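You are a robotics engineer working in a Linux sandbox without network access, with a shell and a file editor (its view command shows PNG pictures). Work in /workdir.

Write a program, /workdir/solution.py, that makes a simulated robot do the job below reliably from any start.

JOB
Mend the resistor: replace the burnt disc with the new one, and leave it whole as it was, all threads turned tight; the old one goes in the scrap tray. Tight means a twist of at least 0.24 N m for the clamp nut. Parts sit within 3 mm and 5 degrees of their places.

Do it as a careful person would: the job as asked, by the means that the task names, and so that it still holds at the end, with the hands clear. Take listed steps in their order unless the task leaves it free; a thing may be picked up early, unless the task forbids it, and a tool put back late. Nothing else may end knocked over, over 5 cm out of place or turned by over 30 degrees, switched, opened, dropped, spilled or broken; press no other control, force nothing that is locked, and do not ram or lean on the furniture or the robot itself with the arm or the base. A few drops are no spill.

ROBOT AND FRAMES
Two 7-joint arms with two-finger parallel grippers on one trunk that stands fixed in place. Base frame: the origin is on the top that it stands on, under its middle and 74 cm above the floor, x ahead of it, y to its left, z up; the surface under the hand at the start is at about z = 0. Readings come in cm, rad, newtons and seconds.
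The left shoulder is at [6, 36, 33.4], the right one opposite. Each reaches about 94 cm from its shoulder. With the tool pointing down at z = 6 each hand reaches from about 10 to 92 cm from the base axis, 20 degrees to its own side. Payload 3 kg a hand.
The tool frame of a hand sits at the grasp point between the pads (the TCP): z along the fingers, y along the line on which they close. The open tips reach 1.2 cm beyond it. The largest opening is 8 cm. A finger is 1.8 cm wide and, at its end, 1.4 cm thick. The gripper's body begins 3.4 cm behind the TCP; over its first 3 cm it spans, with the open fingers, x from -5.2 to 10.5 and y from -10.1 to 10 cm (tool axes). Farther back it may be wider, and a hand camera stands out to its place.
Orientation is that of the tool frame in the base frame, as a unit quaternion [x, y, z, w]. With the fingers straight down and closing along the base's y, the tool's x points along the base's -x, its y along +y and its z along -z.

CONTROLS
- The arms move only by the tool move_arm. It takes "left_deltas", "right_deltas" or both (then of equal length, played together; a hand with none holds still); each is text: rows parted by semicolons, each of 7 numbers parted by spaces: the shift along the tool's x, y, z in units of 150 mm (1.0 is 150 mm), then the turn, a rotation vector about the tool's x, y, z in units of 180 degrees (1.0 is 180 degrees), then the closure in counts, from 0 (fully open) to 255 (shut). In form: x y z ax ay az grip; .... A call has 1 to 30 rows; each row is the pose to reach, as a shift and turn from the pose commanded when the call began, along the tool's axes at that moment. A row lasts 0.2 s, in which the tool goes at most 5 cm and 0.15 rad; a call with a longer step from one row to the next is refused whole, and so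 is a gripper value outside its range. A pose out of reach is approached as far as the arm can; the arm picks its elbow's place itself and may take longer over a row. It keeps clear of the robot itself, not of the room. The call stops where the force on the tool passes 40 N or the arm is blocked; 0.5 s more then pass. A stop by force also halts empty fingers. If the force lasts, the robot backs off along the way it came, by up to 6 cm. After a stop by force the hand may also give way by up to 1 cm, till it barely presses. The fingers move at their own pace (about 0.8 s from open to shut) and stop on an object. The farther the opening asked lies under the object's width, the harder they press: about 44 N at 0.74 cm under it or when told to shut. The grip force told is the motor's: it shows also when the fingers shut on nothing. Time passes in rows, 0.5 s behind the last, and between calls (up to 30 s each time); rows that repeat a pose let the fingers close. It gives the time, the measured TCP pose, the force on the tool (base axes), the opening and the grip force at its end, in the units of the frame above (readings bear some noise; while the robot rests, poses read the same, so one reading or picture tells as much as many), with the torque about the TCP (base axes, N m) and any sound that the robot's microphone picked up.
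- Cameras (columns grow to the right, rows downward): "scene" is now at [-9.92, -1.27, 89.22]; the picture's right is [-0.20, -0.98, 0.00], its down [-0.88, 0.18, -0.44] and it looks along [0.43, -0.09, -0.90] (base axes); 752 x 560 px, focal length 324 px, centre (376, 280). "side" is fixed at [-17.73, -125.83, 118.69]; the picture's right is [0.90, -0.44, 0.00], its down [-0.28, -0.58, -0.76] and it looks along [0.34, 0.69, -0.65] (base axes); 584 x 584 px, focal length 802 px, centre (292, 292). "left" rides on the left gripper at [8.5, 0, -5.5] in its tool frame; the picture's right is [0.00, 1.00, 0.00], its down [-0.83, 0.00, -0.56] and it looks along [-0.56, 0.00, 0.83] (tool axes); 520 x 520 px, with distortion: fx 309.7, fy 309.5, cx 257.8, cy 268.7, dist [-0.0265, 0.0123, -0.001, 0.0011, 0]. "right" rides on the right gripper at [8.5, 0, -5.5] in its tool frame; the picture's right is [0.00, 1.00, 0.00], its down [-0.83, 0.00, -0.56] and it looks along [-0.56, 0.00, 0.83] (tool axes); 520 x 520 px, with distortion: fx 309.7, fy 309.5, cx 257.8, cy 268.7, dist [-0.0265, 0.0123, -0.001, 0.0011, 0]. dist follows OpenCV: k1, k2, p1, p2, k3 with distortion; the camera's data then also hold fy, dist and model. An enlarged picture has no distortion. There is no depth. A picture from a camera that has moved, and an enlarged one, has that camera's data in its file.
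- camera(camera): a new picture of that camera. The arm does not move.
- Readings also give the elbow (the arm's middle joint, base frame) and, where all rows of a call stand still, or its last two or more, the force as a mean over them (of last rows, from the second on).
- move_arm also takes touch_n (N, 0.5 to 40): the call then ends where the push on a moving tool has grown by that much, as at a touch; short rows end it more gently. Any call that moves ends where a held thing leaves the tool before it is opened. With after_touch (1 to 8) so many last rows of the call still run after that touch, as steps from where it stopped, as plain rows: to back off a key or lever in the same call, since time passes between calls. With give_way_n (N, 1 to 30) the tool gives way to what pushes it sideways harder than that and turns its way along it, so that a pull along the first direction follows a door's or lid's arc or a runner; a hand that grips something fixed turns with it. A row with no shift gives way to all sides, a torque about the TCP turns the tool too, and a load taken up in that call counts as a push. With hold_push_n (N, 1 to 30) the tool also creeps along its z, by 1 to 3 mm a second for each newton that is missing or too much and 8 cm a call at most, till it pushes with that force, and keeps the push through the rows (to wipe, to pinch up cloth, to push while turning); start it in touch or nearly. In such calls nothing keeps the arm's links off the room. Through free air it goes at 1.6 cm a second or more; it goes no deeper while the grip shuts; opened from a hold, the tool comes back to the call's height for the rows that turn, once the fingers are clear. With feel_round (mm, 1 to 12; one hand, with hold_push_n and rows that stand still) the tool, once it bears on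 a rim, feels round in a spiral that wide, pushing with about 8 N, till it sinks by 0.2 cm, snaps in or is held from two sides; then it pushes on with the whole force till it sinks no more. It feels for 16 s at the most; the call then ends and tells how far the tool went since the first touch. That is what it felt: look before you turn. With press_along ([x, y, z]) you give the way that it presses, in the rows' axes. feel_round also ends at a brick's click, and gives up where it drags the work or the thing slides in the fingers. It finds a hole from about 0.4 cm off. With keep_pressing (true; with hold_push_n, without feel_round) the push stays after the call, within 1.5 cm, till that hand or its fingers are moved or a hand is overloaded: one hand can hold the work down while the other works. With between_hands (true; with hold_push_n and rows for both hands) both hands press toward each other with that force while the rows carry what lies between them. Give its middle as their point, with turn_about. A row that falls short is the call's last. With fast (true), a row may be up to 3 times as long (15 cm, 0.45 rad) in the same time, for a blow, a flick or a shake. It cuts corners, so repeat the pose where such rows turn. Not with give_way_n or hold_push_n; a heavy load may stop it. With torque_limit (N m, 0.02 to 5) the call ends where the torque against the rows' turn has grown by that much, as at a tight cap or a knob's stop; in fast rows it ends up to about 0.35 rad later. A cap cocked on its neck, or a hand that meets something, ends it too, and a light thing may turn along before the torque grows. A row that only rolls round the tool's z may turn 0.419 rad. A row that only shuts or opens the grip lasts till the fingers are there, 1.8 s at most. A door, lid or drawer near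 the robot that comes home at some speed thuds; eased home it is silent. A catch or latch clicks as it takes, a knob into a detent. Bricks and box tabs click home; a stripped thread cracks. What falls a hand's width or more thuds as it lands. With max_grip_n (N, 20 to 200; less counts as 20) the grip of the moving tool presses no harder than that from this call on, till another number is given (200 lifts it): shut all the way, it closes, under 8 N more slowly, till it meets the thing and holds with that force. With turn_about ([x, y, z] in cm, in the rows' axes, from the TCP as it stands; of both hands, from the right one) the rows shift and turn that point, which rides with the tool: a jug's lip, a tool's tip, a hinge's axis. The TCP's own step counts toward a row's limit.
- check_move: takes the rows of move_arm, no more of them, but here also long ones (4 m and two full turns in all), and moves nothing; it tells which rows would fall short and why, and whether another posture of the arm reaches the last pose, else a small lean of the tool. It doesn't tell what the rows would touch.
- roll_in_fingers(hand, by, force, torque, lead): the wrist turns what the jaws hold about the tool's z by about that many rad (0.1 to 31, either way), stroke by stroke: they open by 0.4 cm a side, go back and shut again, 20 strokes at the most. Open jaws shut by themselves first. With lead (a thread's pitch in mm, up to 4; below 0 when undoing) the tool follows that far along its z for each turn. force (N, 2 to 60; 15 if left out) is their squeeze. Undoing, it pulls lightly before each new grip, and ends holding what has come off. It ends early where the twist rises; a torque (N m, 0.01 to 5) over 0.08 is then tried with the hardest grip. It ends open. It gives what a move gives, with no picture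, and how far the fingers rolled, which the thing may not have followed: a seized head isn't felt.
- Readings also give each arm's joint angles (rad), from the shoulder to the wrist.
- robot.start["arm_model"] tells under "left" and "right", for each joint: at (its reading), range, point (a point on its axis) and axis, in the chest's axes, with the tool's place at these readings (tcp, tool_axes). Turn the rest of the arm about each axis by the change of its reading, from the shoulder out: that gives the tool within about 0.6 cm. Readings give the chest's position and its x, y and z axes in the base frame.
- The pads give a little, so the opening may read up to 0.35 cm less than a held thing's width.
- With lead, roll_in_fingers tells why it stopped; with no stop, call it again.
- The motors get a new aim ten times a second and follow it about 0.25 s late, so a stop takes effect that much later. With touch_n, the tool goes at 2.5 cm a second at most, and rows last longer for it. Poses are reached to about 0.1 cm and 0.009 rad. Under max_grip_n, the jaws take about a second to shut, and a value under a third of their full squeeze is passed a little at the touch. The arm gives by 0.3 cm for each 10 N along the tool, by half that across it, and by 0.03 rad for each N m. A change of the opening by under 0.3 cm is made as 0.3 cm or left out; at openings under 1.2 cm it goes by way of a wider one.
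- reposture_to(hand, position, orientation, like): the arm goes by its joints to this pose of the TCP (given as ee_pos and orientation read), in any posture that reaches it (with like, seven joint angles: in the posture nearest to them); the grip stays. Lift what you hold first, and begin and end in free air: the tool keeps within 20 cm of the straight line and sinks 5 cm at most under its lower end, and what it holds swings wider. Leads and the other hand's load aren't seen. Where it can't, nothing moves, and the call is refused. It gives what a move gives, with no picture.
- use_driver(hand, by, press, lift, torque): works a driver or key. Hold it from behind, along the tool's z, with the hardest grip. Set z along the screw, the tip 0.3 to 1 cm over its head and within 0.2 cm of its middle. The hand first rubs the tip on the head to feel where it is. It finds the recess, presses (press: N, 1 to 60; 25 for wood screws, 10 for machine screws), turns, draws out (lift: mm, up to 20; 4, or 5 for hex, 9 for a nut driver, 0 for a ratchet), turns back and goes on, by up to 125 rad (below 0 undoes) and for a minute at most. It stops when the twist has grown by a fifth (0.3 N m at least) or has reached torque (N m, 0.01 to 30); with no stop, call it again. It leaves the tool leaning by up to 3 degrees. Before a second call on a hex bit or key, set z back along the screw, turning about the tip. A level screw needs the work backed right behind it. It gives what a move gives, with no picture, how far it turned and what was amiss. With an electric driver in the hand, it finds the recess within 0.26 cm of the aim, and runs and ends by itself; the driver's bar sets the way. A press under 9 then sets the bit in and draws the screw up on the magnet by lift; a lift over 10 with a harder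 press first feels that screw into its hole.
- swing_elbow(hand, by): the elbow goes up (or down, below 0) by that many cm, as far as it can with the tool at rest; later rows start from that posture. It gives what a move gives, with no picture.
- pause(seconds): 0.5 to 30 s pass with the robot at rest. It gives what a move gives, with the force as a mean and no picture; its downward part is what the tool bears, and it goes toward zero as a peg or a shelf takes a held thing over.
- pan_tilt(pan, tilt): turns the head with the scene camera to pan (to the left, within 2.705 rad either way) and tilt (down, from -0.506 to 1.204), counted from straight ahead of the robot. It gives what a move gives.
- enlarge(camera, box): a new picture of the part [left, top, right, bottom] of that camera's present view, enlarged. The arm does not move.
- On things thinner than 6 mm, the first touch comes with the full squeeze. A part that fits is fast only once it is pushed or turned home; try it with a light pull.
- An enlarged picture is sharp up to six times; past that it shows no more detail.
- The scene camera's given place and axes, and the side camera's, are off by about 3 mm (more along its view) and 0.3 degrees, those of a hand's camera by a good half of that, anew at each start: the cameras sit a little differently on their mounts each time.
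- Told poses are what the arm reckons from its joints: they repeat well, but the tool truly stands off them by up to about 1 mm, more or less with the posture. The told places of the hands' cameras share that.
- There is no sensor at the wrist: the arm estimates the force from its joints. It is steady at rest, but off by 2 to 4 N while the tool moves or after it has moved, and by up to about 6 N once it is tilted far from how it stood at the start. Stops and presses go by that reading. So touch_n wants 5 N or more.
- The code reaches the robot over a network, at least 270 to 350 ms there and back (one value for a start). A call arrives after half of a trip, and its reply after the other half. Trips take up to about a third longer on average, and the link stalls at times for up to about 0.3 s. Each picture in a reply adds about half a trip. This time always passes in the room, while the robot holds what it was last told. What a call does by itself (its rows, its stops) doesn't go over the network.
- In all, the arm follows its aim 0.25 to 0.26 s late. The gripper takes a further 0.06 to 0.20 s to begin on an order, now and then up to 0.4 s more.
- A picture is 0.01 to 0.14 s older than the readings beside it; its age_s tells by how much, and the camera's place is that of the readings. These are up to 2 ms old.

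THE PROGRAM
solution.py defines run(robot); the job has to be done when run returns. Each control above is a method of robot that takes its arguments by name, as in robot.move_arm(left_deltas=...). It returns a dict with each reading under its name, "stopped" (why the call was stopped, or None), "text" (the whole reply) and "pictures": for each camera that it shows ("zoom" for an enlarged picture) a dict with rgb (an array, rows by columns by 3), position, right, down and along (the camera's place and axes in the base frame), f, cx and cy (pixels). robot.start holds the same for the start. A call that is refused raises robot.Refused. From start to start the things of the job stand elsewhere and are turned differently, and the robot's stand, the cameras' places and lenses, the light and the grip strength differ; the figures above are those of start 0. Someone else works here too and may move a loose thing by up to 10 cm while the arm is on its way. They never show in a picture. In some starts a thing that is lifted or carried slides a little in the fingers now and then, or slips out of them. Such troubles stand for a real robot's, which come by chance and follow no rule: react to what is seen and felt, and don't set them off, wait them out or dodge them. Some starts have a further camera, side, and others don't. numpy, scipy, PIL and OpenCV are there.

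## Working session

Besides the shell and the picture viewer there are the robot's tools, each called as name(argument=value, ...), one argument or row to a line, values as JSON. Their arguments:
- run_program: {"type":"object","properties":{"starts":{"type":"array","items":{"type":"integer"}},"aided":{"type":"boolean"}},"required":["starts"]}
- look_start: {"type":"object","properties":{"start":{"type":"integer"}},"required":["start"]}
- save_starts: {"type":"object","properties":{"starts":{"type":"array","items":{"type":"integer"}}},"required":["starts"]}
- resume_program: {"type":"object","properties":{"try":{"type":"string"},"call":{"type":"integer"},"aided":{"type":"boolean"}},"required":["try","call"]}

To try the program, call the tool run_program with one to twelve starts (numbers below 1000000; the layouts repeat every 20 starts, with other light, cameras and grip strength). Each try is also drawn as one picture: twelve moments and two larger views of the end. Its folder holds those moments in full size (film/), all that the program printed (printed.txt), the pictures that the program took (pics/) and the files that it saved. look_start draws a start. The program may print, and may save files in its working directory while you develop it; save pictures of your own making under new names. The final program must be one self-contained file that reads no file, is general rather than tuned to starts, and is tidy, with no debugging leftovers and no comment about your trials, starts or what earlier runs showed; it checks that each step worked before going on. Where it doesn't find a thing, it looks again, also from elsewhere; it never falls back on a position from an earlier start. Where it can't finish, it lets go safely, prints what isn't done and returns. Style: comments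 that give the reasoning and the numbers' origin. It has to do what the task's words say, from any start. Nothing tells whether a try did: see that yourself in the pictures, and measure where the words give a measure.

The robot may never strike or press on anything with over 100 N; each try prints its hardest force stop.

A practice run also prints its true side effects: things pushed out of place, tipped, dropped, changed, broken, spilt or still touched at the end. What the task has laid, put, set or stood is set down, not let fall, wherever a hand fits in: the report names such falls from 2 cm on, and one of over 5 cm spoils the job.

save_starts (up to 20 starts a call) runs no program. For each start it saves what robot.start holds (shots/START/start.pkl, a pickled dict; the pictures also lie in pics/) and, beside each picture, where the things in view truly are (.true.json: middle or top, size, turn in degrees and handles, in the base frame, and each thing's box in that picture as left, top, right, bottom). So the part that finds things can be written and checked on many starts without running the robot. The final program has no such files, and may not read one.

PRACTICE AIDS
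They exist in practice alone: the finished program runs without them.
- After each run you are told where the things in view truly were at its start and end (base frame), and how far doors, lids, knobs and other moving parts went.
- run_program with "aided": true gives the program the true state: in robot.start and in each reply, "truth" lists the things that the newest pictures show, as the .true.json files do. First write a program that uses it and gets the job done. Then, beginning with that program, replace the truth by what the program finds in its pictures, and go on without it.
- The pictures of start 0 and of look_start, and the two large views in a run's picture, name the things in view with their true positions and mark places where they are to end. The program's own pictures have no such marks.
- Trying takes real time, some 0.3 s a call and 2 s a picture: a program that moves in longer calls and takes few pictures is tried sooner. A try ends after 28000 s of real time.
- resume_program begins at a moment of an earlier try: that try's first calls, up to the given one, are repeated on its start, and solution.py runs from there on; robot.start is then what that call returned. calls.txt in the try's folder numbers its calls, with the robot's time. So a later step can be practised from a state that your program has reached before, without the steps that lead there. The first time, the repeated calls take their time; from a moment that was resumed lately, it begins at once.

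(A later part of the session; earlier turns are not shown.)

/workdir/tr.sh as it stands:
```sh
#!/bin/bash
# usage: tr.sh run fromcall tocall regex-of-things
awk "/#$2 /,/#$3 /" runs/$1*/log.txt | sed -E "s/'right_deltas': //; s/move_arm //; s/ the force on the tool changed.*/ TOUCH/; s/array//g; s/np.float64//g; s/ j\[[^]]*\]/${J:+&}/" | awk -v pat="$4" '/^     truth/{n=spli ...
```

run_program(
  starts=[8,9,10,11,12,13],
  aided=true,
)

```text
start 8: the program ran to its end; ended at 510 s after 269 calls; force stops 0; side effects: none; picture: runs/022_start8/film.png
truly, at the start (base frame, cm): blue disc middle [26.0, 4.5, 6.1], turned -90.0 degrees; cooling fin middle [26.0, 4.5, 7.9], turned -90.0 degrees; new disc middle [25.9, 23.1, 1.5], turned 12.0 degrees; cooling fin middle [26.0, 4.5, 11.5], turned -90.0 degrees; blue disc middle [26.0, 4.5, 13.3], turned -90.0 degrees; brass pressure plate middle [26.0, 4.5, 15.0], turned -90.0 degrees; clamp nut middle [26.0, 4.5, 16.5], turned -90.0 degrees; burnt disc middle [26.0, 4.5, 9.7], turned -90.0 degrees; pulse scrap top [28.0, -24.5, 0.4], turned -90.0 degrees; leaflet middle [56.3, 3.8, 13.3], turned -93.0 degrees; spares dish middle [25.9, 23.1, 0.8], turned -78.0 degrees
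truly, at the end (base frame, cm): blue disc middle [26.1, 4.4, 6.1], turned -90.0 degrees; cooling fin middle [26.1, 4.4, 7.9], turned -90.0 degrees; new disc middle [26.1, 4.3, 9.7], turned 11.0 degrees; cooling fin middle [26.1, 4.4, 11.5], turned 59.0 degrees; blue disc middle [26.1, 4.4, 13.3], turned -91.0 degrees; brass pressure plate middle [26.1, 4.3, 15.0], turned -91.0 degrees; clamp nut middle [26.1, 4.4, 16.5], turned 8.0 degrees; burnt disc middle [27.6, -24.8, 1.5], turned 151.0 degrees; pulse scrap top [28.0, -24.5, 0.4], turned -90.0 degrees
#263 t=498 audit (nut, foot) before [[11.0], [-89.0]] after a free 22 degree turn [[8.0], [-90.0]]
#269 t=510 The resistor is mended, and the burnt disc is in the scrap tray.
#269 t=510 end

start 9: the program ran to its end; ended at 1 s after 1 calls; force stops 0; side effects: none; picture: runs/022_start9/film.png
truly, at the start (base frame, cm): blue disc middle [26.0, -0.5, 6.1], turned -90.0 degrees; cooling fin middle [26.0, -0.5, 7.9], turned -90.0 degrees; new disc middle [26.5, 19.7, 1.5], turned -20.0 degrees; cooling fin middle [26.0, -0.5, 11.5], turned -90.0 degrees; blue disc middle [26.0, -0.5, 13.3], turned -90.0 degrees; brass pressure plate middle [26.0, -0.5, 15.0], turned -90.0 degrees; clamp nut middle [26.0, -0.5, 16.5], turned -90.0 degrees; burnt disc middle [26.0, -0.5, 9.7], turned -90.0 degrees; pulse scrap top [28.0, -29.5, 0.4], turned -90.0 degrees; leaflet middle [49.9, -11.1, 13.3], turned -89.0 degrees
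truly, at the end (base frame, cm): blue disc middle [26.0, -0.5, 6.1], turned -90.0 degrees; cooling fin middle [26.0, -0.5, 7.9], turned -90.0 degrees; new disc middle [26.5, 19.7, 1.5], turned -20.0 degrees; cooling fin middle [26.0, -0.5, 11.5], turned -90.0 degrees; blue disc middle [26.0, -0.5, 13.3], turned -90.0 degrees; brass pressure plate middle [26.0, -0.5, 15.0], turned -90.0 degrees; clamp nut middle [26.0, -0.5, 16.5], turned -90.0 degrees; burnt disc middle [26.0, -0.5, 9.7], turned -90.0 degrees; pulse scrap top [28.0, -29.5, 0.4], turned -90.0 degrees; leaflet middle [49.9, -11.1, 13.3], turned -89.0 degrees
#0 t=0  ~~~~~~~~~~~~~~~~~~~~^^^^^^^^^^^^^^^^^
  File "solution.py", line 622, in travel
    self.move(*route(self.pose, goal))
    ~~~~~~~~~^^^^^^^^^^^^^^^^^^^^^^^^^
  File "solution.py", line 615, in move
    if not self.play(self.rows_to(poses[1:]), **options):
           ~~~~~~~~~^^^^^^^^^^^^^^^^^^^^^^^^^^^^^^^^^^^^
  File "solution.py", line 595, in play
    self.reply = self.robot.move_arm(**self.deltas(rows), **options)
                 ~~~~~~~~~~~~~~~~~~~^^^^^^^^^^^^^^^^^^^^^^^^^^^^^^^^
  File "solution.py", line 1244, in call
    r = fn(**kw); _N["call"] += 1
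           ~~~~~~~~~~~~^^
Refused: -1.0 is not a number from 0 to 255

During handling of the above exception, another exception occurred:

Traceback (most recent call last):
  File "solution.py", line 1307, in run
    try: _run(_Proxy(robot))
         ~~~~^^^^^^^^^^^^^^^
  File "solution.py", line 1227, in run
    job.let_go()
    ~~~~~~~~~~^^
  File "solution.py", line 1207, in let_go
    self.free_the_hand()
    ~~~~~~~~~~~~~~~~~~^^
  File "solution.py", line 1266, in inner
    out = fn(self, *a, **k)
  File "solution.py", line 777, in free_the_hand
    at_rod = np.linalg.norm(flat(point) - self.rod) < 1.5 and point[2] < ROD_TOP + 1.3
                            ~~~~~~~~~~~~^~~~~~~~~~
TypeError: unsupported operand type(s) for -: 'float' and 'NoneType'

#0 t=0 end

start 10: the program ran to its end; ended at 535 s after 275 calls; force stops 0; side effects: none; picture: runs/022_start10/film.png
truly, at the start (base frame, cm): blue disc middle [31.0, -0.5, 6.1], turned -90.0 degrees; cooling fin middle [31.0, -0.5, 7.9], turned -90.0 degrees; new disc middle [22.3, 28.9, 1.5], turned -30.0 degrees; cooling fin middle [31.0, -0.5, 11.5], turned -90.0 degrees; blue disc middle [31.0, -0.5, 13.3], turned -90.0 degrees; brass pressure plate middle [31.0, -0.5, 15.0], turned -90.0 degrees; clamp nut middle [31.0, -0.5, 16.5], turned -90.0 degrees; burnt disc middle [31.0, -0.5, 9.7], turned -90.0 degrees; pulse scrap top [33.0, -29.5, 0.4], turned -90.0 degrees; leaflet middle [57.8, 4.7, 13.3], turned -83.0 degrees
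truly, at the end (base frame, cm): blue disc middle [31.1, -0.3, 6.1], turned -99.0 degrees; cooling fin middle [31.1, -0.3, 7.9], turned -99.0 degrees; new disc middle [31.0, -0.3, 9.7], turned -42.0 degrees; cooling fin middle [31.0, -0.3, 11.5], turned -75.0 degrees; blue disc middle [31.0, -0.3, 13.3], turned -100.0 degrees; brass pressure plate middle [31.0, -0.3, 15.0], turned -82.0 degrees; clamp nut middle [31.0, -0.3, 16.5], turned 108.0 degrees; burnt disc middle [32.8, -30.7, 1.5], turned -177.0 degrees; pulse scrap top [33.0, -29.5, 0.4], turned -90.0 degrees
#269 t=523 audit (nut, foot) before [[114.0], [-94.0]] after a free 22 degree turn [[109.0], [-99.0]]
#275 t=535 The resistor is mended, and the burnt disc is in the scrap tray.
#275 t=535 end

start 11: the program ran to its end; ended at 331 s after 226 calls; force stops 0; side effects: none; picture: runs/022_start11/film.png
truly, at the start (base frame, cm): blue disc middle [31.0, -5.5, 6.1], turned -90.0 degrees; cooling fin middle [31.0, -5.5, 7.9], turned -90.0 degrees; new disc middle [19.9, 21.0, 1.5], turned -28.0 degrees; cooling fin middle [31.0, -5.5, 11.5], turned -90.0 degrees; blue disc middle [31.0, -5.5, 13.3], turned -90.0 degrees; brass pressure plate middle [31.0, -5.5, 15.0], turned -90.0 degrees; clamp nut middle [31.0, -5.5, 16.5], turned -90.0 degrees; burnt disc middle [31.0, -5.5, 9.7], turned -90.0 degrees; pulse scrap top [33.0, -34.5, 0.4], turned -90.0 degrees; leaflet middle [54.9, -16.6, 13.3], turned -100.0 degrees; scrap tray middle [33.0, -34.5, 1.5], turned -90.0 degrees
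truly, at the end (base frame, cm): blue disc middle [30.9, -5.5, 6.1], turned -89.0 degrees; cooling fin middle [30.9, -5.5, 7.9], turned -89.0 degrees; new disc middle [19.9, 21.0, 1.5], turned -28.0 degrees; cooling fin middle [37.0, 18.5, 0.7], turned -119.0 degrees; blue disc middle [43.0, 9.6, 1.1], turned -105.0 degrees; brass pressure plate middle [30.9, 12.5, 0.6], turned 61.0 degrees; clamp nut middle [22.0, 3.5, 1.0], turned 5.0 degrees; burnt disc middle [33.1, -34.7, 1.5], turned 47.0 degrees; pulse scrap top [33.0, -34.5, 0.4], turned -90.0 degrees; scrap tray middle [33.0, -34.5, 1.5], turned -90.0 degrees; leaflet middle [54.9, -16.6, 13.3], turned -100.0 degrees; resistor foot middle [30.9, -5.5, 8.5], turned -89.0 degrees
#131 t=244 Setback: the hand cannot get at the tray.
#188 t=270 Setback: the hand cannot get at the new disc.
#193 t=295 Setback: the arm fell short of a pose.
#198 t=300 Setback: the arm fell short of a pose.
#203 t=306 Setback: the arm fell short of a pose.
#208 t=311 Setback: the arm fell short of a pose.
#213 t=317 Setback: the arm fell short of a pose.
#218 t=323 Setback: the arm fell short of a pose.
#223 t=328 Setback: the arm fell short of a pose.
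#226 t=331 Stopped: a step failed 8 times. Not done: the upper fin is not on the rod; the top disc is not on the rod; the pressure plate is not on the rod; the clamp nut is not on the rod; the new disc is not on the rod.
#226 t=331 end

start 12: the program ran to its end; ended at 491 s after 265 calls; force stops 0; side effects: none; picture: runs/022_start12/film.png
truly, at the start (base frame, cm): blue disc middle [31.0, -5.5, 6.1], turned -90.0 degrees; cooling fin middle [31.0, -5.5, 7.9], turned -90.0 degrees; new disc middle [35.1, 17.8, 1.5], turned 14.0 degrees; cooling fin middle [31.0, -5.5, 11.5], turned -90.0 degrees; blue disc middle [31.0, -5.5, 13.3], turned -90.0 degrees; brass pressure plate middle [31.0, -5.5, 15.0], turned -90.0 degrees; clamp nut middle [31.0, -5.5, 16.5], turned -90.0 degrees; burnt disc middle [31.0, -5.5, 9.7], turned -90.0 degrees; pulse scrap top [33.0, -34.5, 0.4], turned -90.0 degrees; leaflet middle [59.5, -10.2, 13.3], turned -94.0 degrees; scrap tray middle [33.0, -34.5, 1.5], turned -90.0 degrees; spares dish middle [35.1, 17.8, 0.8], turned -76.0 degrees; resistor foot middle [31.0, -5.5, 8.5], turned -90.0 degrees
truly, at the end (base frame, cm): blue disc middle [31.0, -5.5, 6.1], turned -90.0 degrees; cooling fin middle [31.0, -5.5, 7.9], turned -90.0 degrees; new disc middle [31.1, -5.6, 9.7], turned 14.0 degrees; cooling fin middle [31.1, -5.6, 11.5], turned -74.0 degrees; blue disc middle [31.0, -5.5, 13.3], turned -91.0 degrees; brass pressure plate middle [31.1, -5.6, 15.0], turned -91.0 degrees; clamp nut middle [31.0, -5.5, 16.5], turned 94.0 degrees; burnt disc middle [32.9, -35.4, 1.5], turned -165.0 degrees; pulse scrap top [33.0, -34.5, 0.4], turned -90.0 degrees
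#259 t=479 audit (nut, foot) before [[100.0], [-90.0]] after a free 22 degree turn [[94.0], [-90.0]]
#265 t=491 The resistor is mended, and the burnt disc is in the scrap tray.
#265 t=491 end

start 13: the program ran to its end; ended at 515 s after 264 calls; force stops 0; side effects: none; picture: runs/022_start13/film.png
truly, at the start (base frame, cm): blue disc middle [26.0, 4.5, 6.1], turned -90.0 degrees; cooling fin middle [26.0, 4.5, 7.9], turned -90.0 degrees; new disc middle [34.8, 36.5, 1.5], turned -1.0 degrees; cooling fin middle [26.0, 4.5, 11.5], turned -90.0 degrees; blue disc middle [26.0, 4.5, 13.3], turned -90.0 degrees; brass pressure plate middle [26.0, 4.5, 15.0], turned -90.0 degrees; clamp nut middle [26.0, 4.5, 16.5], turned -90.0 degrees; burnt disc middle [26.0, 4.5, 9.7], turned -90.0 degrees; pulse scrap top [28.0, -24.5, 0.4], turned -90.0 degrees; leaflet middle [52.6, -1.1, 13.3], turned -97.0 degrees; spares dish middle [34.8, 36.5, 0.8], turned -91.0 degrees
truly, at the end (base frame, cm): blue disc middle [26.0, 4.5, 6.1], turned -94.0 degrees; cooling fin middle [26.0, 4.4, 7.9], turned -106.0 degrees; new disc middle [26.0, 4.5, 9.7], turned -3.0 degrees; cooling fin middle [26.1, 4.5, 11.5], turned 87.0 degrees; blue disc middle [26.1, 4.5, 13.3], turned -135.0 degrees; brass pressure plate middle [26.1, 4.5, 15.0], turned -91.0 degrees; clamp nut middle [26.0, 4.5, 16.5], turned 8.0 degrees; burnt disc middle [27.7, -24.5, 1.5], turned -177.0 degrees; pulse scrap top [28.0, -24.5, 0.4], turned -90.0 degrees
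#258 t=502 audit (nut, foot) before [[10.0], [-93.0]] after a free 22 degree turn [[8.0], [-94.0]]
#264 t=515 The resistor is mended, and the burnt disc is in the scrap tray.
#264 t=515 end
```

```bash
cd /workdir; J=1 W=250 ./tr.sh 022_start11 106 200 "" | sed -E "s/right hand would fall short//; s/\(1 is at the shoulder\)//; s/check_move \{'[0-9]+ rows'\}/chk/" | cut -c1-230
```

```text
  #106 216.2 {'3 rows'} p[36.87, 18.52, 5.17] F[-1.0, -1.1, -0.2] Tz -0.18 w5.33 j[0.58 0.7  0.42 1.97 0.86 0.46 1.08]  
  #107 218.2 {'1 rows', 'touch_n': 6.0} p[36.96, 18.54, 2.43] F[-0.9, 0.1, -1.1] Tz -0.11 w5.33 j[0.58 0.78 0.43 1.94 0.87 0.43 1.04]  
  #108 220.2 {'6 rows', 'touch_n': 6.0} p[37.04, 18.56, 1.65] F[-1.1, -0.4, -0.2] Tz -0.15 w5.33 j[0.58 0.8  0.42 1.93 0.86 0.43 1.04] stopped in row 5 (right hand): TOUCH
  #109 221.5 {'1 rows'} p[37.04, 18.56, 1.64] F[-1.2, -0.3, -0.3] Tz -0.16 w6.8 j[0.58 0.8  0.42 1.93 0.86 0.43 1.04]  
  #110 222.7 {'2 rows'} p[36.93, 18.44, 8.61] F[0.0, -0.2, -1.3] Tz -0.28 w6.8 j[0.58 0.62 0.42 2.   0.85 0.52 1.13]  
locate(upper fin)
  #111 enlarge {'camera': 'right', 'box': [166, 254, 354, 442]} 
     fits [([37.076, 18.529, -0.005], (0.98)), ([37.08, 18.525, -0.029], (0.96))]
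   -> mat [37.08 18.53  0.  ]
burnt_is_on_top()
pose_at_rod(middle disc, 8.600000000000001)
  #112 chk every row is in reach
   pose_at_rod -> Pose(point=([30.97, -5.48, 10.5 ]), yaw=(-25.287289996635558), lean=37.0)
  #113 227.0 {'11 rows'} p[30.91, -5.5, 22.55] F[-0.7, 0.8, 1.1] Tz -0.21 w5.8 j[ 0.35 -0.13  0.3   2.52  0.66  1.18  0.69]  
measure_rod()
  #114 enlarge {'camera': 'right', 'box': [187, 265, 328, 405]} 
     fits [([30.985, -5.498, -0.003], (0.94)), ([31.509, -5.406, 0.001], (0.27))]
     refine [30.969, -5.488, -0.0] [0.0, 0.0, 1.0] 0.92
   rod [30.969, -5.488, 0.0]
   burnt_is_on_top -> True
#114 t=227
bring(burnt disc, tray)
lift_off(burnt disc)
pose_at_rod(burnt disc, 8.600000000000001)
  #115 chk every row is in reach
   pose_at_rod -> Pose(point=([30.97, -5.49, 10.5 ]), yaw=(-25.295269869883697), lean=37.0)
  #116 229.8 {'3 rows'} p[31.03, -5.48, 22.41] F[-1.4, 0.7, 0.9] Tz -0.21 w5.8 j[ 0.35 -0.12  0.3   2.51  0.65  1.18  0.69]  
measure_rod()
  #117 enlarge {'camera': 'right', 'box': [186, 263, 328, 405]} 
     fits [([30.971, -5.495, -0.004], (0.94)), ([31.491, -5.403, 0.0], (0.25))]
     refine [30.954, -5.483, -0.0] [0.0, 0.0, 1.0] 1.0
   rod [30.954, -5.483, 0.0]
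close_on(burnt disc, Pose(point=([30.95, -5.48, 10.5 ]), yaw=(-25.295269869883697), lean=37.0))
  #118 231.7 {'1 rows'} p[30.9, -5.45, 22.4] F[-1.3, 0.7, 0.8] Tz -0.21 w5.8 j[ 0.35 -0.12  0.31  2.52  0.66  1.18  0.69]  
  #119 237.3 {'3 rows', 'touch_n': 6.0} p[30.97, -5.52, 10.54] F[-2.1, 0.4, 0.2] Tz -0.19 w5.8 j[0.36 0.19 0.32 2.53 0.7  0.87 0.56]  
  #120 239.1 {'1 rows'} p[30.98, -5.53, 10.54] F[-2.3, 0.4, 0.1] Tz -0.18 w4.36 j[0.36 0.19 0.32 2.53 0.7  0.87 0.56]  
  #121 243.6 {'2 rows', 'touch_n': 8.0} p[30.93, -5.54, 19.5] F[0.0, 0.9, -1.1] Tz -0.3 w4.36 j[ 0.35 -0.06  0.31  2.53  0.67  1.1   0.66]  
scrap(burnt disc)
  #122 chk : row 9, 10, 11, 12, 13, 14, 15 (row 9: the arm would meet the robot's body; short by 2.7 cm and 0.314 rad; another posture
  #123 chk : row 8, 9, 10, 11, 12, 13, 14, 15 (row 8: the arm would meet the robot's body; short by 1.5 cm and 0.192 rad; another post
  #124 chk : row 8, 9, 10, 11, 12, 13, 14, 15 (row 8: the arm would meet the robot's body; short by 3.3 cm and 0.401 rad; another post
  #125 chk : row 7, 8, 9, 10, 11, 12, 13, 14, 15 (row 7: the arm would meet the robot's body; short by 1.3 cm and 0.157 rad; another p
  #126 chk : row 7, 8, 9, 10, 11, 12, 13, 14, 15 (row 7: the arm would meet the robot's body; short by 2.6 cm and 0.332 rad; another p
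  #127 chk : row 7, 8, 9, 10, 11, 12, 13, 14, 15 (row 7: the arm would meet the robot's body; short by 3.9 cm and 0.506 rad; another p
  #128 chk : row 6, 7, 8, 9, 10, 11, 12, 13, 14, 15 (row 6: the arm would meet the robot's body; short by 0.7 cm and 0.105 rad; no cle
  #129 chk : row 9, 10, 11, 12, 13, 14, 15 (row 9: the arm would meet the robot's body; short by 0.5 cm and 0.07 rad; another posture 
  #130 chk : row 15 (row 15: the arm would meet the robot's body; short by 12.2 cm and 0.0 rad; another posture of the arm reaches the
  #131 chk : row 6, 7, 8, 9, 10, 11, 12, 13, 14, 15 (row 6: the arm would meet the robot's body; short by 1.6 cm and 0.209 rad; anothe
PRINT Setback: the hand cannot get at the tray.
free_the_hand()
survey()
go_home()
  #132 chk every row is in reach
  #133 251.8 {'14 rows'} p[35.85, -54.17, 43.85] F[-1.9, -1.0, -0.9] Tz -0.3 w4.36 j[-0.06 -0.28 -0.29  2.07 -0.28  1.96 -0.34]  
  #134 253.8 reposture_to {'hand': 'right', 'position': [36.0, -54.0, 44.0], 'like': [0.012, -0.342, 0.003, 2.292, -0.002, 1.192, 0.016], 'orientation': [0.0, 0.9483236552061992, 0.0, -0.31730465640509214]} p[36.01, -53.99, 44.02]
  #135 enlarge {'camera': 'scene', 'box': [150, 114, 556, 417]} 
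    Solid(centre=([32. , -5.5,  0. ]), yaw=(1.0), size=(10.0, 13.0, 1.0), radius=0.0, hollow=False) Solid(centre=([ 33.7, -33.5,   0. ]), yaw=(-91.0), size=(12.0, 13.0, 3.0), radius=0.0, hollow=True) Solid(centre=([20.7, 21. ,  0.
#135 t=254
bring(burnt disc, tray)
scrap(burnt disc)
  #136 chk every row is in reach
  #137 260.7 {'18 rows'} p[30.41, -24.9, 14.62] F[-1.1, 0.5, -0.7] Tz -0.31 w4.36 j[ 0.17 -0.42  0.56  3.03 -0.44  0.69 -0.88]  
  #138 enlarge {'camera': 'right', 'box': [69, 0, 443, 374]} 
set_down(burnt disc, Pose(point=([ 33.2, -34.8,   2.6]), yaw=(109.72673117173154), lean=30.0))
  #139 263.5 {'4 rows'} p[33.1, -34.82, 6.07] F[-2.6, 0.0, -0.1] Tz -0.08 w4.36 j[ 0.56  0.04 -0.42  2.95 -1.48  0.5  -0.34]  
  #140 265.6 {'1 rows', 'touch_n': 6.0} p[33.22, -34.87, 3.41] F[-2.1, 0.3, -0.4] Tz -0.09 w4.36 j[ 0.56  0.18 -0.41  2.88 -1.59  0.44 -0.18]  
  #141 267.5 {'6 rows', 'touch_n': 6.0} p[33.27, -34.79, 2.57] F[-2.4, 1.0, 0.9] Tz -0.13 w4.36 j[ 0.55  0.23 -0.4   2.86 -1.64  0.43 -0.12] stopped in row 5 (right hand): TOUCH
  #142 268.8 {'1 rows'} p[33.27, -34.79, 2.57] F[-2.3, 0.6, 0.6] Tz -0.13 w5.83 j[ 0.55  0.23 -0.4   2.86 -1.64  0.43 -0.12]  
  #143 270.1 {'2 rows'} p[33.16, -34.77, 9.66] F[-2.2, -0.3, 0.8] Tz -0.17 w5.83 j[ 0.55 -0.17 -0.41  3.01 -1.33  0.6  -0.54]  
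locate(burnt disc)
  #144 enlarge {'camera': 'right', 'box': [174, 246, 341, 413]} 
     fits [([33.128, -34.748, 0.45], (0.97)), ([33.123, -34.734, 0.375], (0.96))]
   -> tray [ 33.13 -34.75   0.4 ]
#144 t=270
bring(new disc, rod)
pick_up(new disc, 37.0)
  #145 chk : row 1, 2, 3, 4, 5, 6, 8, 9, 10, 11, 12, 13, 14, 15 (row 1: the arm would meet the robot's body; short by 11.2 cm and 0.0 
  #146 chk : row 1, 2, 3, 4, 5, 6, 7, 8, 9, 10, 11, 12, 13, 14, 15 (row 1: the arm would meet the robot's body; short by 11.2 cm and 0
  #147 chk : row 1, 2, 3, 4, 5, 8, 9, 10, 11, 12, 13, 14, 15 (row 1: the arm would meet the robot's body; short by 11.2 cm and 0.0 rad
  #148 chk : row 1, 2, 3, 4, 5, 6, 7, 8, 9, 10, 11, 12, 13, 14, 15 (row 1: the arm would meet the robot's body; short by 11.2 cm and 0
  #149 chk : row 1, 2, 3, 4, 9, 10, 11, 12, 13, 14, 15 (row 1: the arm would meet the robot's body; short by 11.2 cm and 0.0 rad; no c
  #150 chk : row 1, 2, 3, 4, 5, 6, 7, 8, 9, 10, 11, 12, 13, 14, 15 (row 1: the arm would meet the robot's body; short by 11.2 cm and 0
  #151 chk : row 1, 2, 3, 10, 11, 12, 13, 14, 15 (row 1: the arm would meet the robot's body; short by 11.2 cm and 0.0 rad; another po
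  #152 chk : row 1, 2, 3, 4, 5, 6, 7, 8, 9, 10, 11, 12, 13, 14, 15 (row 1: the arm would meet the robot's body; short by 11.2 cm and 0
  #153 chk : row 1, 2, 3 (row 1: the arm would meet the robot's body; short by 11.2 cm and 0.0 rad; another posture of the arm reaches
  #154 chk : row 1, 2, 3, 4, 5, 6, 7, 8, 9, 10, 11, 12, 13, 14, 15 (row 1: the arm would meet the robot's body; short by 11.2 cm and 0
  #155 chk : row 1, 2, 3 (row 1: the arm would meet the robot's body; short by 11.2 cm and 0.0 rad; another posture of the arm reaches
  #156 chk : row 1, 2, 3, 4, 5, 6, 7, 8, 9, 10, 11, 12, 13, 14, 15 (row 1: the arm would meet the robot's body; short by 11.2 cm and 0
  #157 chk : row 1, 2, 3 (row 1: the arm would meet the robot's body; short by 11.2 cm and 0.0 rad; another posture of the arm reaches
  #158 chk : row 1, 2, 3, 4, 5, 6, 7, 8, 9, 10, 11, 12, 13, 14, 15 (row 1: the arm would meet the robot's body; short by 11.2 cm and 0
  #159 chk : row 1, 2 (row 1: the arm would meet the robot's body; short by 11.2 cm and 0.0 rad; another posture of the arm reaches th
  #160 chk : row 1, 2, 3, 4, 5, 6, 7, 8, 9, 10, 11, 12, 13, 14, 15 (row 1: the arm would meet the robot's body; short by 11.2 cm and 0
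  #161 chk : row 1, 2 (row 1: the arm would meet the robot's body; short by 11.2 cm and 0.0 rad; another posture of the arm reaches th
  #162 chk : row 1, 2, 3, 4, 5, 6, 7, 8, 9, 10, 11, 12, 13, 14, 15 (row 1: the arm would meet the robot's body; short by 11.2 cm and 0
  #163 chk : row 1, 2 (row 1: the arm would meet the robot's body; short by 11.2 cm and 0.0 rad; another posture of the arm reaches th
  #164 chk : row 1, 2 (row 1: the arm would meet the robot's body; short by 11.2 cm and 0.0 rad; another posture of the arm reaches th
  #165 chk : row 1, 2 (row 1: the arm would meet the robot's body; short by 11.2 cm and 0.0 rad; another posture of the arm reaches th
  #166 chk : row 1, 2 (row 1: the arm would meet the robot's body; short by 11.2 cm and 0.0 rad; another posture of the arm reaches th
  #167 chk : row 1, 2, 3, 4, 5, 6, 7, 8 (row 1: the arm would meet the robot's body; short by 11.2 cm and 0.0 rad; another posture of 
  #168 chk : row 1, 2, 3, 4, 5, 6, 7, 8, 9 (row 1: the arm would meet the robot's body; short by 11.2 cm and 0.0 rad; another posture 
  #169 chk : row 1, 2, 3, 4, 5, 6, 7 (row 1: the arm would meet the robot's body; short by 11.2 cm and 0.0 rad; another posture of the
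  #170 chk : row 1, 2, 3, 4, 5, 6, 7, 8, 9, 10 (row 1: the arm would meet the robot's body; short by 11.2 cm and 0.0 rad; another post
  #171 chk : row 1, 2, 3, 4, 5, 6, 15 (row 1: the arm would meet the robot's body; short by 11.2 cm and 0.0 rad; no clear posture reac
  #172 chk : row 1, 2, 3, 4, 5, 6, 7, 8, 9, 10 (row 1: the arm would meet the robot's body; short by 11.2 cm and 0.0 rad; another post
  #173 chk : row 1, 2, 3, 4, 5, 9, 15 (row 1: the arm would meet the robot's body; short by 11.2 cm and 0.0 rad; no clear posture reac
  #174 chk : row 1, 2, 3, 4, 5, 6, 7, 8, 9, 10, 11 (row 1: the arm would meet the robot's body; short by 11.2 cm and 0.0 rad; another 
  #175 chk : row 1, 2, 3, 4, 9, 15 (row 1: the arm would meet the robot's body; short by 11.2 cm and 0.0 rad; no clear posture reaches
  #176 chk : row 1, 2, 3, 4, 5, 6, 7, 8, 9, 10, 11 (row 1: the arm would meet the robot's body; short by 11.2 cm and 0.0 rad; another 
  #177 chk : row 1, 2, 3, 4 (row 1: the arm would meet the robot's body; short by 11.2 cm and 0.0 rad; another posture of the arm reac
  #178 chk : row 1, 2, 3, 4, 5, 6, 7, 8, 9, 10, 11, 12 (row 1: the arm would meet the robot's body; short by 11.2 cm and 0.0 rad; anot
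  #179 chk : row 1, 2, 3 (row 1: the arm would meet the robot's body; short by 11.2 cm and 0.0 rad; another posture of the arm reaches
  #180 chk : row 1, 2, 3, 4, 5, 6, 7, 8, 9, 10, 11, 12, 13 (row 1: the arm would meet the robot's body; short by 11.2 cm and 0.0 rad; 
  #181 chk : row 1, 2, 3 (row 1: the arm would meet the robot's body; short by 11.2 cm and 0.0 rad; another posture of the arm reaches
  #182 chk : row 1, 2, 3, 4, 5, 6, 7, 8, 9, 10, 11, 12, 13, 15 (row 1: the arm would meet the robot's body; short by 11.2 cm and 0.0 r
  #183 chk : row 1, 2, 3, 15 (row 1: the arm would meet the robot's body; short by 11.2 cm and 0.0 rad; no clear posture reaches the l
  #184 chk : row 1, 2, 3, 4, 5, 6, 7, 8, 9, 10, 11, 12, 13, 14, 15 (row 1: the arm would meet the robot's body; short by 11.2 cm and 0
  #185 chk : row 1, 2, 3, 15 (row 1: the arm would meet the robot's body; short by 11.2 cm and 0.0 rad; no clear posture reaches the l
  #186 chk : row 1, 2, 3, 13, 14, 15 (row 1: the arm would meet the robot's body; short by 11.2 cm and 0.0 rad; no clear posture reach
  #187 chk : row 1, 2, 10, 11, 12, 13, 14, 15 (row 1: the arm would meet the robot's body; short by 11.2 cm and 0.0 rad; another postu
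  #188 chk : row 1, 2, 9, 10, 11, 12, 13, 14, 15 (row 1: the arm would meet the robot's body; short by 11.2 cm and 0.0 rad; another po
PRINT Setback: the hand cannot get at the new disc.
free_the_hand()
  #189 289.8 {'1 rows'} p[33.18, -34.77, 9.63] F[-2.1, -0.3, 0.6] Tz -0.15 w6.84 j[ 0.55 -0.17 -0.41  3.01 -1.33  0.6  -0.53]  
survey()
go_home()
  #190 chk : row 1, 2, 3, 4, 5, 6, 7, 8, 9, 10, 11 (row 1: the arm would meet the robot's body; short by 11.3 cm and 0.0 rad; another 
  #191 291.6 {'3 rows', 'touch_n': 6.0} p[33.11, -34.81, 11.03] F[-1.3, -0.3, 0.6] Tz -0.26 w6.84 j[ 0.67 -0.27 -0.53  3.03 -1.29  0.68 -0.59]  
  #192 enlarge {'camera': 'scene', 'box': [150, 114, 556, 417]} 
  #193 294.6 {'19 rows'} p[33.14, -34.81, 11.14] F[-1.1, -0.2, 0.5] Tz -0.24 w6.84 j[ 0.72 -0.28 -0.58  3.03 -1.3   0.7  -0.59]  
PRINT Setback: the arm fell short of a pose.
free_the_hand()
  #194 295.7 {'1 rows'} p[33.14, -34.81, 11.14] F[-1.1, -0.2, 0.4] Tz -0.24 w6.84 j[ 0.72 -0.28 -0.58  3.03 -1.3   0.7  -0.59]  
survey()
go_home()
  #195 chk : row 1, 2, 3, 4, 5, 6, 7, 8, 9, 10, 11 (row 1: the arm would meet the robot's body; short by 11.4 cm and 0.0 rad; another 
  #196 297.1 {'3 rows', 'touch_n': 6.0} p[33.14, -34.81, 11.14] F[-1.1, -0.1, 0.4] Tz -0.24 w6.84 j[ 0.72 -0.28 -0.58  3.03 -1.3   0.7  -0.59]  
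  #197 enlarge {'camera': 'scene', 'box': [150, 114, 556, 417]} 
  #198 300.1 {'19 rows'} p[33.15, -34.81, 11.14] F[-1.1, -0.1, 0.5] Tz -0.23 w6.84 j[ 0.72 -0.28 -0.58  3.03 -1.3   0.7  -0.59]  
PRINT Setback: the arm fell short of a pose.
free_the_hand()
  #199 301.2 {'1 rows'} p[33.15, -34.81, 11.14] F[-1.2, -0.1, 0.4] Tz -0.24 w6.84 j[ 0.72 -0.28 -0.58  3.03 -1.3   0.7  -0.59]  
survey()
go_home()
  #200 chk : row 1, 2, 3, 4, 5, 6, 7, 8, 9, 10, 11 (row 1: the arm would meet the robot's body; short by 11.4 cm and 0.0 rad; another 
```

```bash
cd /workdir && for r in 8 10 12 13; do echo == $r; n=$(grep -c "^  #" runs/022_start$r/log.txt); ./tr.sh 022_start$r $((n-23)) $((n-6)) "nut|blue disc .* 6.[0-9]. " 2>/dev/null | grep -v "go_home\|check_move\|reposture\|shows_on\|fits\|enlarge" | sed -E "s/\['stops so far.*//; s/'torque_limit'/TL/; s/'hold_push_n': 15.0/PUSH/; s/ \(right hand\)//; s/: the torque grew.*//" | cut -c1-150; done
```

```text
== 8
  #246 458.3 {'1 rows'} p[26.05, 4.38, 17.36] F[-3.7, 4.2, 0.5] Tz 0.08 w3.29  
        T; blue disc [26.1, 4.4, 6.1] -89.0 t0; clamp nut [26.0, 4.4, 16.6] -34.0 t0
  #247 460.9 {'9 rows', TL: 0.5} p[26.04, 4.34, 17.3] F[-0.7, 2.7, 0.9] Tz 0.12 w3.29  
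        T; blue disc [26.1, 4.4, 6.1] -89.0 t0; clamp nut [26.0, 4.4, 16.6] 165.0 t0
   stroke -> False
stroke(140.0, 0.5, True)
  #248 463.7 {'9 rows'} p[26.05, 4.38, 17.33] F[-0.7, 0.8, -0.1] Tz -0.02 w4.27  
  #249 464.9 {'1 rows'} p[26.05, 4.39, 17.33] F[-1.0, 1.8, 0.0] Tz 0.0 w4.27  
  #250 466.8 {'1 rows'} p[26.05, 4.39, 17.33] F[-1.0, 1.6, 0.1] Tz -0.02 w3.26  
  #251 476.1 {'30 rows', TL: 0.5, PUSH} p[26.05, 4.36, 17.18] F[-1.6, -1.9, 5.4] Tz 0.02 w3.19 stopped in row 30
        T; blue disc [26.1, 4.4, 6.1] -89.0 t0; clamp nut [26.0, 4.4, 16.5] 35.0 t0
  #252 477.1 {'1 rows'} p[26.04, 4.36, 17.18] F[0.9, 3.7, 0.5] Tz 0.15 w3.19  
   stroke -> True
stroke(25.0, 0.75)
  #253 479.7 {'8 rows'} p[26.03, 4.35, 17.28] F[-1.1, 0.8, -1.1] Tz 0.01 w4.2  
        T; blue disc [26.0, 4.4, 6.1] -88.0 t0; clamp nut [26.0, 4.4, 16.5] 35.0 t0
  #254 480.7 {'1 rows'} p[26.08, 4.44, 17.3] F[-2.5, 1.9, -0.1] Tz -0.04 w4.2  
  #255 482.4 {'1 rows'} p[26.04, 4.45, 17.3] F[-1.7, 1.6, 0.5] Tz -0.08 w3.24  
  #256 486.0 {'10 rows', TL: 0.75, PUSH} p[26.09, 4.44, 17.27] F[-2.0, -4.9, 14.7] Tz 0.61 w3.24  
        T; blue disc [26.0, 4.4, 6.1] -88.0 t0; clamp nut [26.0, 4.4, 16.5] 12.0 t0
  #257 487.0 {'1 rows'} p[26.09, 4.44, 17.27] F[-0.6, 0.2, 3.7] Tz 0.67 w3.24  
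        T; blue disc [26.0, 4.4, 6.1] -89.0 t0; clamp nut [26.0, 4.4, 16.5] 11.0 t0
   stroke -> True
  #258 488.4 {'1 rows'} p[26.1, 4.43, 17.17] F[-2.0, 2.9, -1.2] Tz 0.19 w4.75  
  #259 489.6 {'2 rows'} p[25.96, 4.41, 22.51] F[-2.0, 0.5, -0.4] Tz 0.05 w4.75  
AUDIT begins
pose_at_rod(clamp nut, 15.6)
   pose_at_rod -> Pose(point=([26.02,  4.4 , 17.25]), yaw=(245.6384406278508), lean=0.0)
  #261 493.1 {'4 rows', 'touch_n': 6} p[26.07, 4.42, 17.23] F[-1.4, 3.6, 0.3] Tz 0.09 w4.75  
  #262 495.0 {'1 rows'} p[26.03, 4.45, 17.25] F[-2.3, 3.1, -0.3] Tz 0.16 w3.31  
  #263 497.6 {'9 rows'} p[26.07, 4.38, 17.24] F[-1.5, 2.9, -1.6] Tz 0.73 w3.19  
== 10
  #252 495.5 {'10 rows', TL: 0.75, PUSH} p[31.2, -0.29, 17.12] F[3.5, -4.3, 11.7] Tz 0.49 w3.33  
        T; blue disc [31.2, -0.3, 6.1] -96.0 t0; clamp nut [31.2, -0.3, 16.5] 123.0 t0
  #253 496.5 {'1 rows'} p[31.19, -0.29, 17.12] F[6.2, -0.5, 2.0] Tz 0.44 w3.33  
   stroke -> False
stroke(140.0, 0.5, True)
  #254 498.6 {'3 rows'} p[31.01, -0.29, 16.87] F[-0.5, -0.8, -0.2] Tz 0.09 w4.2  
  #255 499.8 {'1 rows'} p[31.02, -0.32, 17.27] F[-1.3, -1.1, -0.2] Tz -0.03 w4.2  
  #256 501.0 {'1 rows'} p[31.1, -0.3, 17.28] F[2.1, -2.3, -0.3] Tz 0.01 w3.22  
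  #257 503.5 {'30 rows', TL: 0.5, PUSH} p[31.12, -0.27, 17.22] F[-2.3, -1.9, 1.4] Tz -0.17 w3.18 stopped in row 8
        T; blue disc [31.2, -0.3, 6.1] -95.0 t0; clamp nut [31.1, -0.3, 16.5] 121.0 t0
  #258 504.6 {'1 rows'} p[31.12, -0.27, 17.22] F[-1.9, -2.5, 0.1] Tz -0.22 w3.18  
        T; blue disc [31.2, -0.3, 6.1] -95.0 t0; clamp nut [31.2, -0.3, 16.5] 121.0 t0
   stroke -> True
stroke(25.0, 0.75)
  #259 506.1 {'2 rows'} p[31.16, -0.26, 17.23] F[0.7, -1.1, -0.3] Tz 0.06 w4.27  
  #260 507.2 {'1 rows'} p[31.05, -0.27, 17.21] F[1.1, -0.7, 0.2] Tz 0.1 w4.27  
  #261 508.7 {'1 rows'} p[31.09, -0.29, 17.21] F[3.9, -1.5, 1.0] Tz -0.08 w3.25  
        T; blue disc [31.2, -0.3, 6.1] -95.0 t0; clamp nut [31.1, -0.3, 16.5] 121.0 t0
  #262 511.5 {'10 rows', TL: 0.75, PUSH} p[31.15, -0.24, 17.12] F[0.2, -1.4, 0.5] Tz 0.01 w3.18 stopped in row 9
        T; blue disc [31.1, -0.3, 6.1] -94.0 t0; clamp nut [31.1, -0.3, 16.5] 114.0 t0
  #263 512.5 {'1 rows'} p[31.16, -0.23, 17.12] F[0.4, -3.2, 0.7] Tz -0.27 w3.18  
   stroke -> True
  #264 514.3 {'1 rows'} p[31.17, -0.22, 17.12] F[0.8, -1.7, 0.4] Tz 0.07 w4.69  
        T; blue disc [31.2, -0.3, 6.1] -94.0 t0; clamp nut [31.1, -0.3, 16.5] 114.0 t0
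  #265 515.5 {'2 rows'} p[31.15, -0.28, 22.51] F[0.1, -0.3, -1.0] Tz 0.16 w4.69  
AUDIT begins
pose_at_rod(clamp nut, 15.6)
   pose_at_rod -> Pose(point=([31.01, -0.3 , 17.25]), yaw=(236.98550982393496), lean=0.0)
  #267 519.1 {'2 rows', 'touch_n': 6} p[31.05, -0.23, 17.26] F[0.2, -0.9, -0.3] Tz 0.2 w4.69  
  #268 520.4 {'1 rows'} p[31.09, -0.25, 17.27] F[1.4, -0.8, 0.0] Tz 0.17 w3.33  
        T; blue disc [31.1, -0.3, 6.1] -94.0 t0; clamp nut [31.1, -0.3, 16.5] 114.0 t0
  #269 523.0 {'9 rows'} p[31.01, -0.22, 17.26] F[-0.1, 2.1, 0.5] Tz 0.27 w3.18  
== 12
  #242 450.0 {'30 rows', TL: 0.5, PUSH} p[31.04, -5.41, 17.07] F[-1.9, -5.9, 15.1] Tz -0.1 w3.25  
        T; blue disc [31.0, -5.5, 6.1] -90.0 t0; clamp nut [31.0, -5.5, 16.5] 123.0 t0
  #243 451.0 {'1 rows'} p[31.04, -5.4, 17.07] F[2.1, -1.5, 1.1] Tz -0.21 w3.22  
   stroke -> False
stroke(140.0, 0.5, True)
  #244 453.6 {'8 rows'} p[31.04, -5.44, 17.03] F[2.7, -1.1, 1.6] Tz -0.23 w4.23  
  #245 454.6 {'1 rows'} p[31.05, -5.47, 17.29] F[1.5, -1.6, 0.3] Tz -0.33 w4.23  
  #246 455.8 {'1 rows'} p[30.99, -5.54, 17.28] F[-0.3, -2.7, 1.4] Tz -0.29 w3.19  
  #247 458.9 {'30 rows', TL: 0.5, PUSH} p[31.0, -5.52, 17.26] F[1.4, -0.5, 1.2] Tz -0.49 w3.19 stopped in row 10
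        T; blue disc [31.0, -5.5, 6.1] -90.0 t0; clamp nut [31.0, -5.5, 16.5] 106.0 t0
  #248 460.0 {'1 rows'} p[31.0, -5.51, 17.26] F[1.6, 0.6, 1.8] Tz -0.13 w3.19  
        T; blue disc [31.0, -5.5, 6.1] -89.0 t0; clamp nut [31.0, -5.5, 16.5] 106.0 t0
   stroke -> True
stroke(25.0, 0.75)
  #249 461.4 {'2 rows'} p[31.02, -5.49, 17.26] F[1.2, -1.3, 1.9] Tz -0.31 w4.28  
  #250 462.4 {'1 rows'} p[31.03, -5.5, 17.25] F[1.4, -1.5, 1.6] Tz -0.28 w4.28  
  #251 464.1 {'1 rows'} p[31.04, -5.5, 17.26] F[2.9, -1.4, 1.8] Tz -0.44 w3.3  
  #252 467.3 {'10 rows', TL: 0.75, PUSH} p[31.2, -5.39, 17.08] F[3.9, -5.3, 12.9] Tz 0.27 w3.19  
        T; blue disc [31.0, -5.5, 6.1] -89.0 t0; clamp nut [31.0, -5.5, 16.5] 100.0 t0
  #253 468.3 {'1 rows'} p[31.19, -5.4, 17.07] F[4.6, -2.8, 6.8] Tz 0.19 w3.19  
   stroke -> True
  #254 470.1 {'1 rows'} p[31.19, -5.4, 17.07] F[-0.6, -1.0, -1.0] Tz -0.19 w4.68  
        T; blue disc [31.0, -5.5, 6.1] -90.0 t0; clamp nut [31.0, -5.5, 16.5] 100.0 t0
  #255 471.3 {'2 rows'} p[30.96, -5.49, 22.29] F[1.4, -1.0, -0.1] Tz -0.24 w4.68  
AUDIT begins
pose_at_rod(clamp nut, 15.6)
   pose_at_rod -> Pose(point=([31.02, -5.48, 17.25]), yaw=(232.66293289335147), lean=0.0)
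  #257 474.6 {'4 rows', 'touch_n': 6} p[31.09, -5.44, 17.18] F[0.8, -2.0, 2.0] Tz -0.23 w4.68  
  #258 476.0 {'1 rows'} p[31.07, -5.42, 17.19] F[-0.4, -0.7, 1.7] Tz -0.29 w3.28  
  #259 478.6 {'9 rows'} p[31.12, -5.44, 17.18] F[1.1, -1.5, 0.6] Tz 0.1 w3.28  
== 13
  #241 462.2 {'1 rows'} p[25.96, 4.5, 17.29] F[-0.1, -2.5, -0.2] Tz 0.14 w3.31  
        T; blue disc [26.0, 4.5, 6.1] -94.0 t0; clamp nut [26.0, 4.5, 16.6] -28.0 t0
  #242 465.6 {'9 rows', TL: 0.5} p[25.96, 4.48, 17.23] F[-0.7, 0.4, -0.2] Tz 0.09 w3.31  
        T; blue disc [26.0, 4.5, 6.1] -94.0 t0; clamp nut [26.0, 4.5, 16.6] 171.0 t0
   stroke -> False
stroke(140.0, 0.5, True)
  #243 469.4 {'9 rows'} p[25.91, 4.54, 17.35] F[0.3, -0.9, -1.1] Tz -0.06 w4.21  
  #244 470.4 {'1 rows'} p[26.07, 4.42, 17.23] F[-1.9, -1.2, -0.9] Tz -0.08 w4.21  
  #245 472.3 {'1 rows'} p[25.93, 4.44, 17.22] F[-4.8, -1.9, 0.3] Tz -0.09 w3.19  
        T; blue disc [26.0, 4.5, 6.1] -94.0 t0; clamp nut [26.0, 4.5, 16.6] 172.0 t0
  #246 480.9 {'30 rows', TL: 0.5, PUSH} p[25.92, 4.48, 17.17] F[-3.2, -5.5, 5.3] Tz -0.19 w3.18 stopped in row 30
        T; blue disc [26.0, 4.5, 6.1] -94.0 t0; clamp nut [26.0, 4.5, 16.5] 34.0 t0
  #247 482.1 {'1 rows'} p[25.91, 4.48, 17.17] F[-1.6, -3.4, 0.1] Tz 0.0 w3.18  
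        T; blue disc [26.0, 4.5, 6.1] -93.0 t0; clamp nut [26.0, 4.5, 16.5] 35.0 t0
   stroke -> True
stroke(25.0, 0.75)
  #248 484.7 {'8 rows'} p[25.93, 4.45, 17.31] F[0.0, -0.5, -1.3] Tz 0.08 w4.18  
  #249 485.7 {'1 rows'} p[25.94, 4.55, 17.32] F[-0.5, -1.2, -0.2] Tz 0.03 w4.18  
  #250 487.4 {'1 rows'} p[25.95, 4.55, 17.32] F[1.5, -1.6, -0.3] Tz 0.01 w3.23  
        T; blue disc [26.0, 4.5, 6.1] -93.0 t0; clamp nut [26.0, 4.5, 16.5] 34.0 t0
  #251 491.0 {'10 rows', TL: 0.75, PUSH} p[25.97, 4.54, 17.31] F[-1.7, -6.7, 12.3] Tz 0.49 w3.22  
        T; blue disc [26.0, 4.5, 6.1] -93.0 t0; clamp nut [26.0, 4.5, 16.5] 11.0 t0
  #252 492.0 {'1 rows'} p[25.98, 4.54, 17.31] F[-1.2, -4.2, 4.7] Tz 0.47 w3.23  
        T; blue disc [26.0, 4.5, 6.1] -93.0 t0; clamp nut [26.0, 4.5, 16.5] 10.0 t0
   stroke -> True
  #253 493.7 {'1 rows'} p[25.97, 4.54, 17.3] F[-0.1, -1.7, -0.3] Tz -0.13 w4.72  
  #254 494.9 {'2 rows'} p[25.94, 4.56, 22.35] F[-1.1, -0.7, -0.9] Tz -0.06 w4.72  
AUDIT begins
pose_at_rod(clamp nut, 15.6)
   pose_at_rod -> Pose(point=([25.97,  4.5 , 17.25]), yaw=(245.75800193939259), lean=0.0)
  #256 498.3 {'4 rows', 'touch_n': 6} p[25.98, 4.5, 17.22] F[-0.9, -2.0, -0.3] Tz 0.01 w4.72  
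  #257 499.7 {'1 rows'} p[25.94, 4.52, 17.24] F[-2.0, -1.3, 0.3] Tz 0.01 w3.31  
  #258 502.4 {'9 rows'} p[26.02, 4.54, 17.23] F[1.0, -1.0, 0.1] Tz 0.35 w3.19  
```

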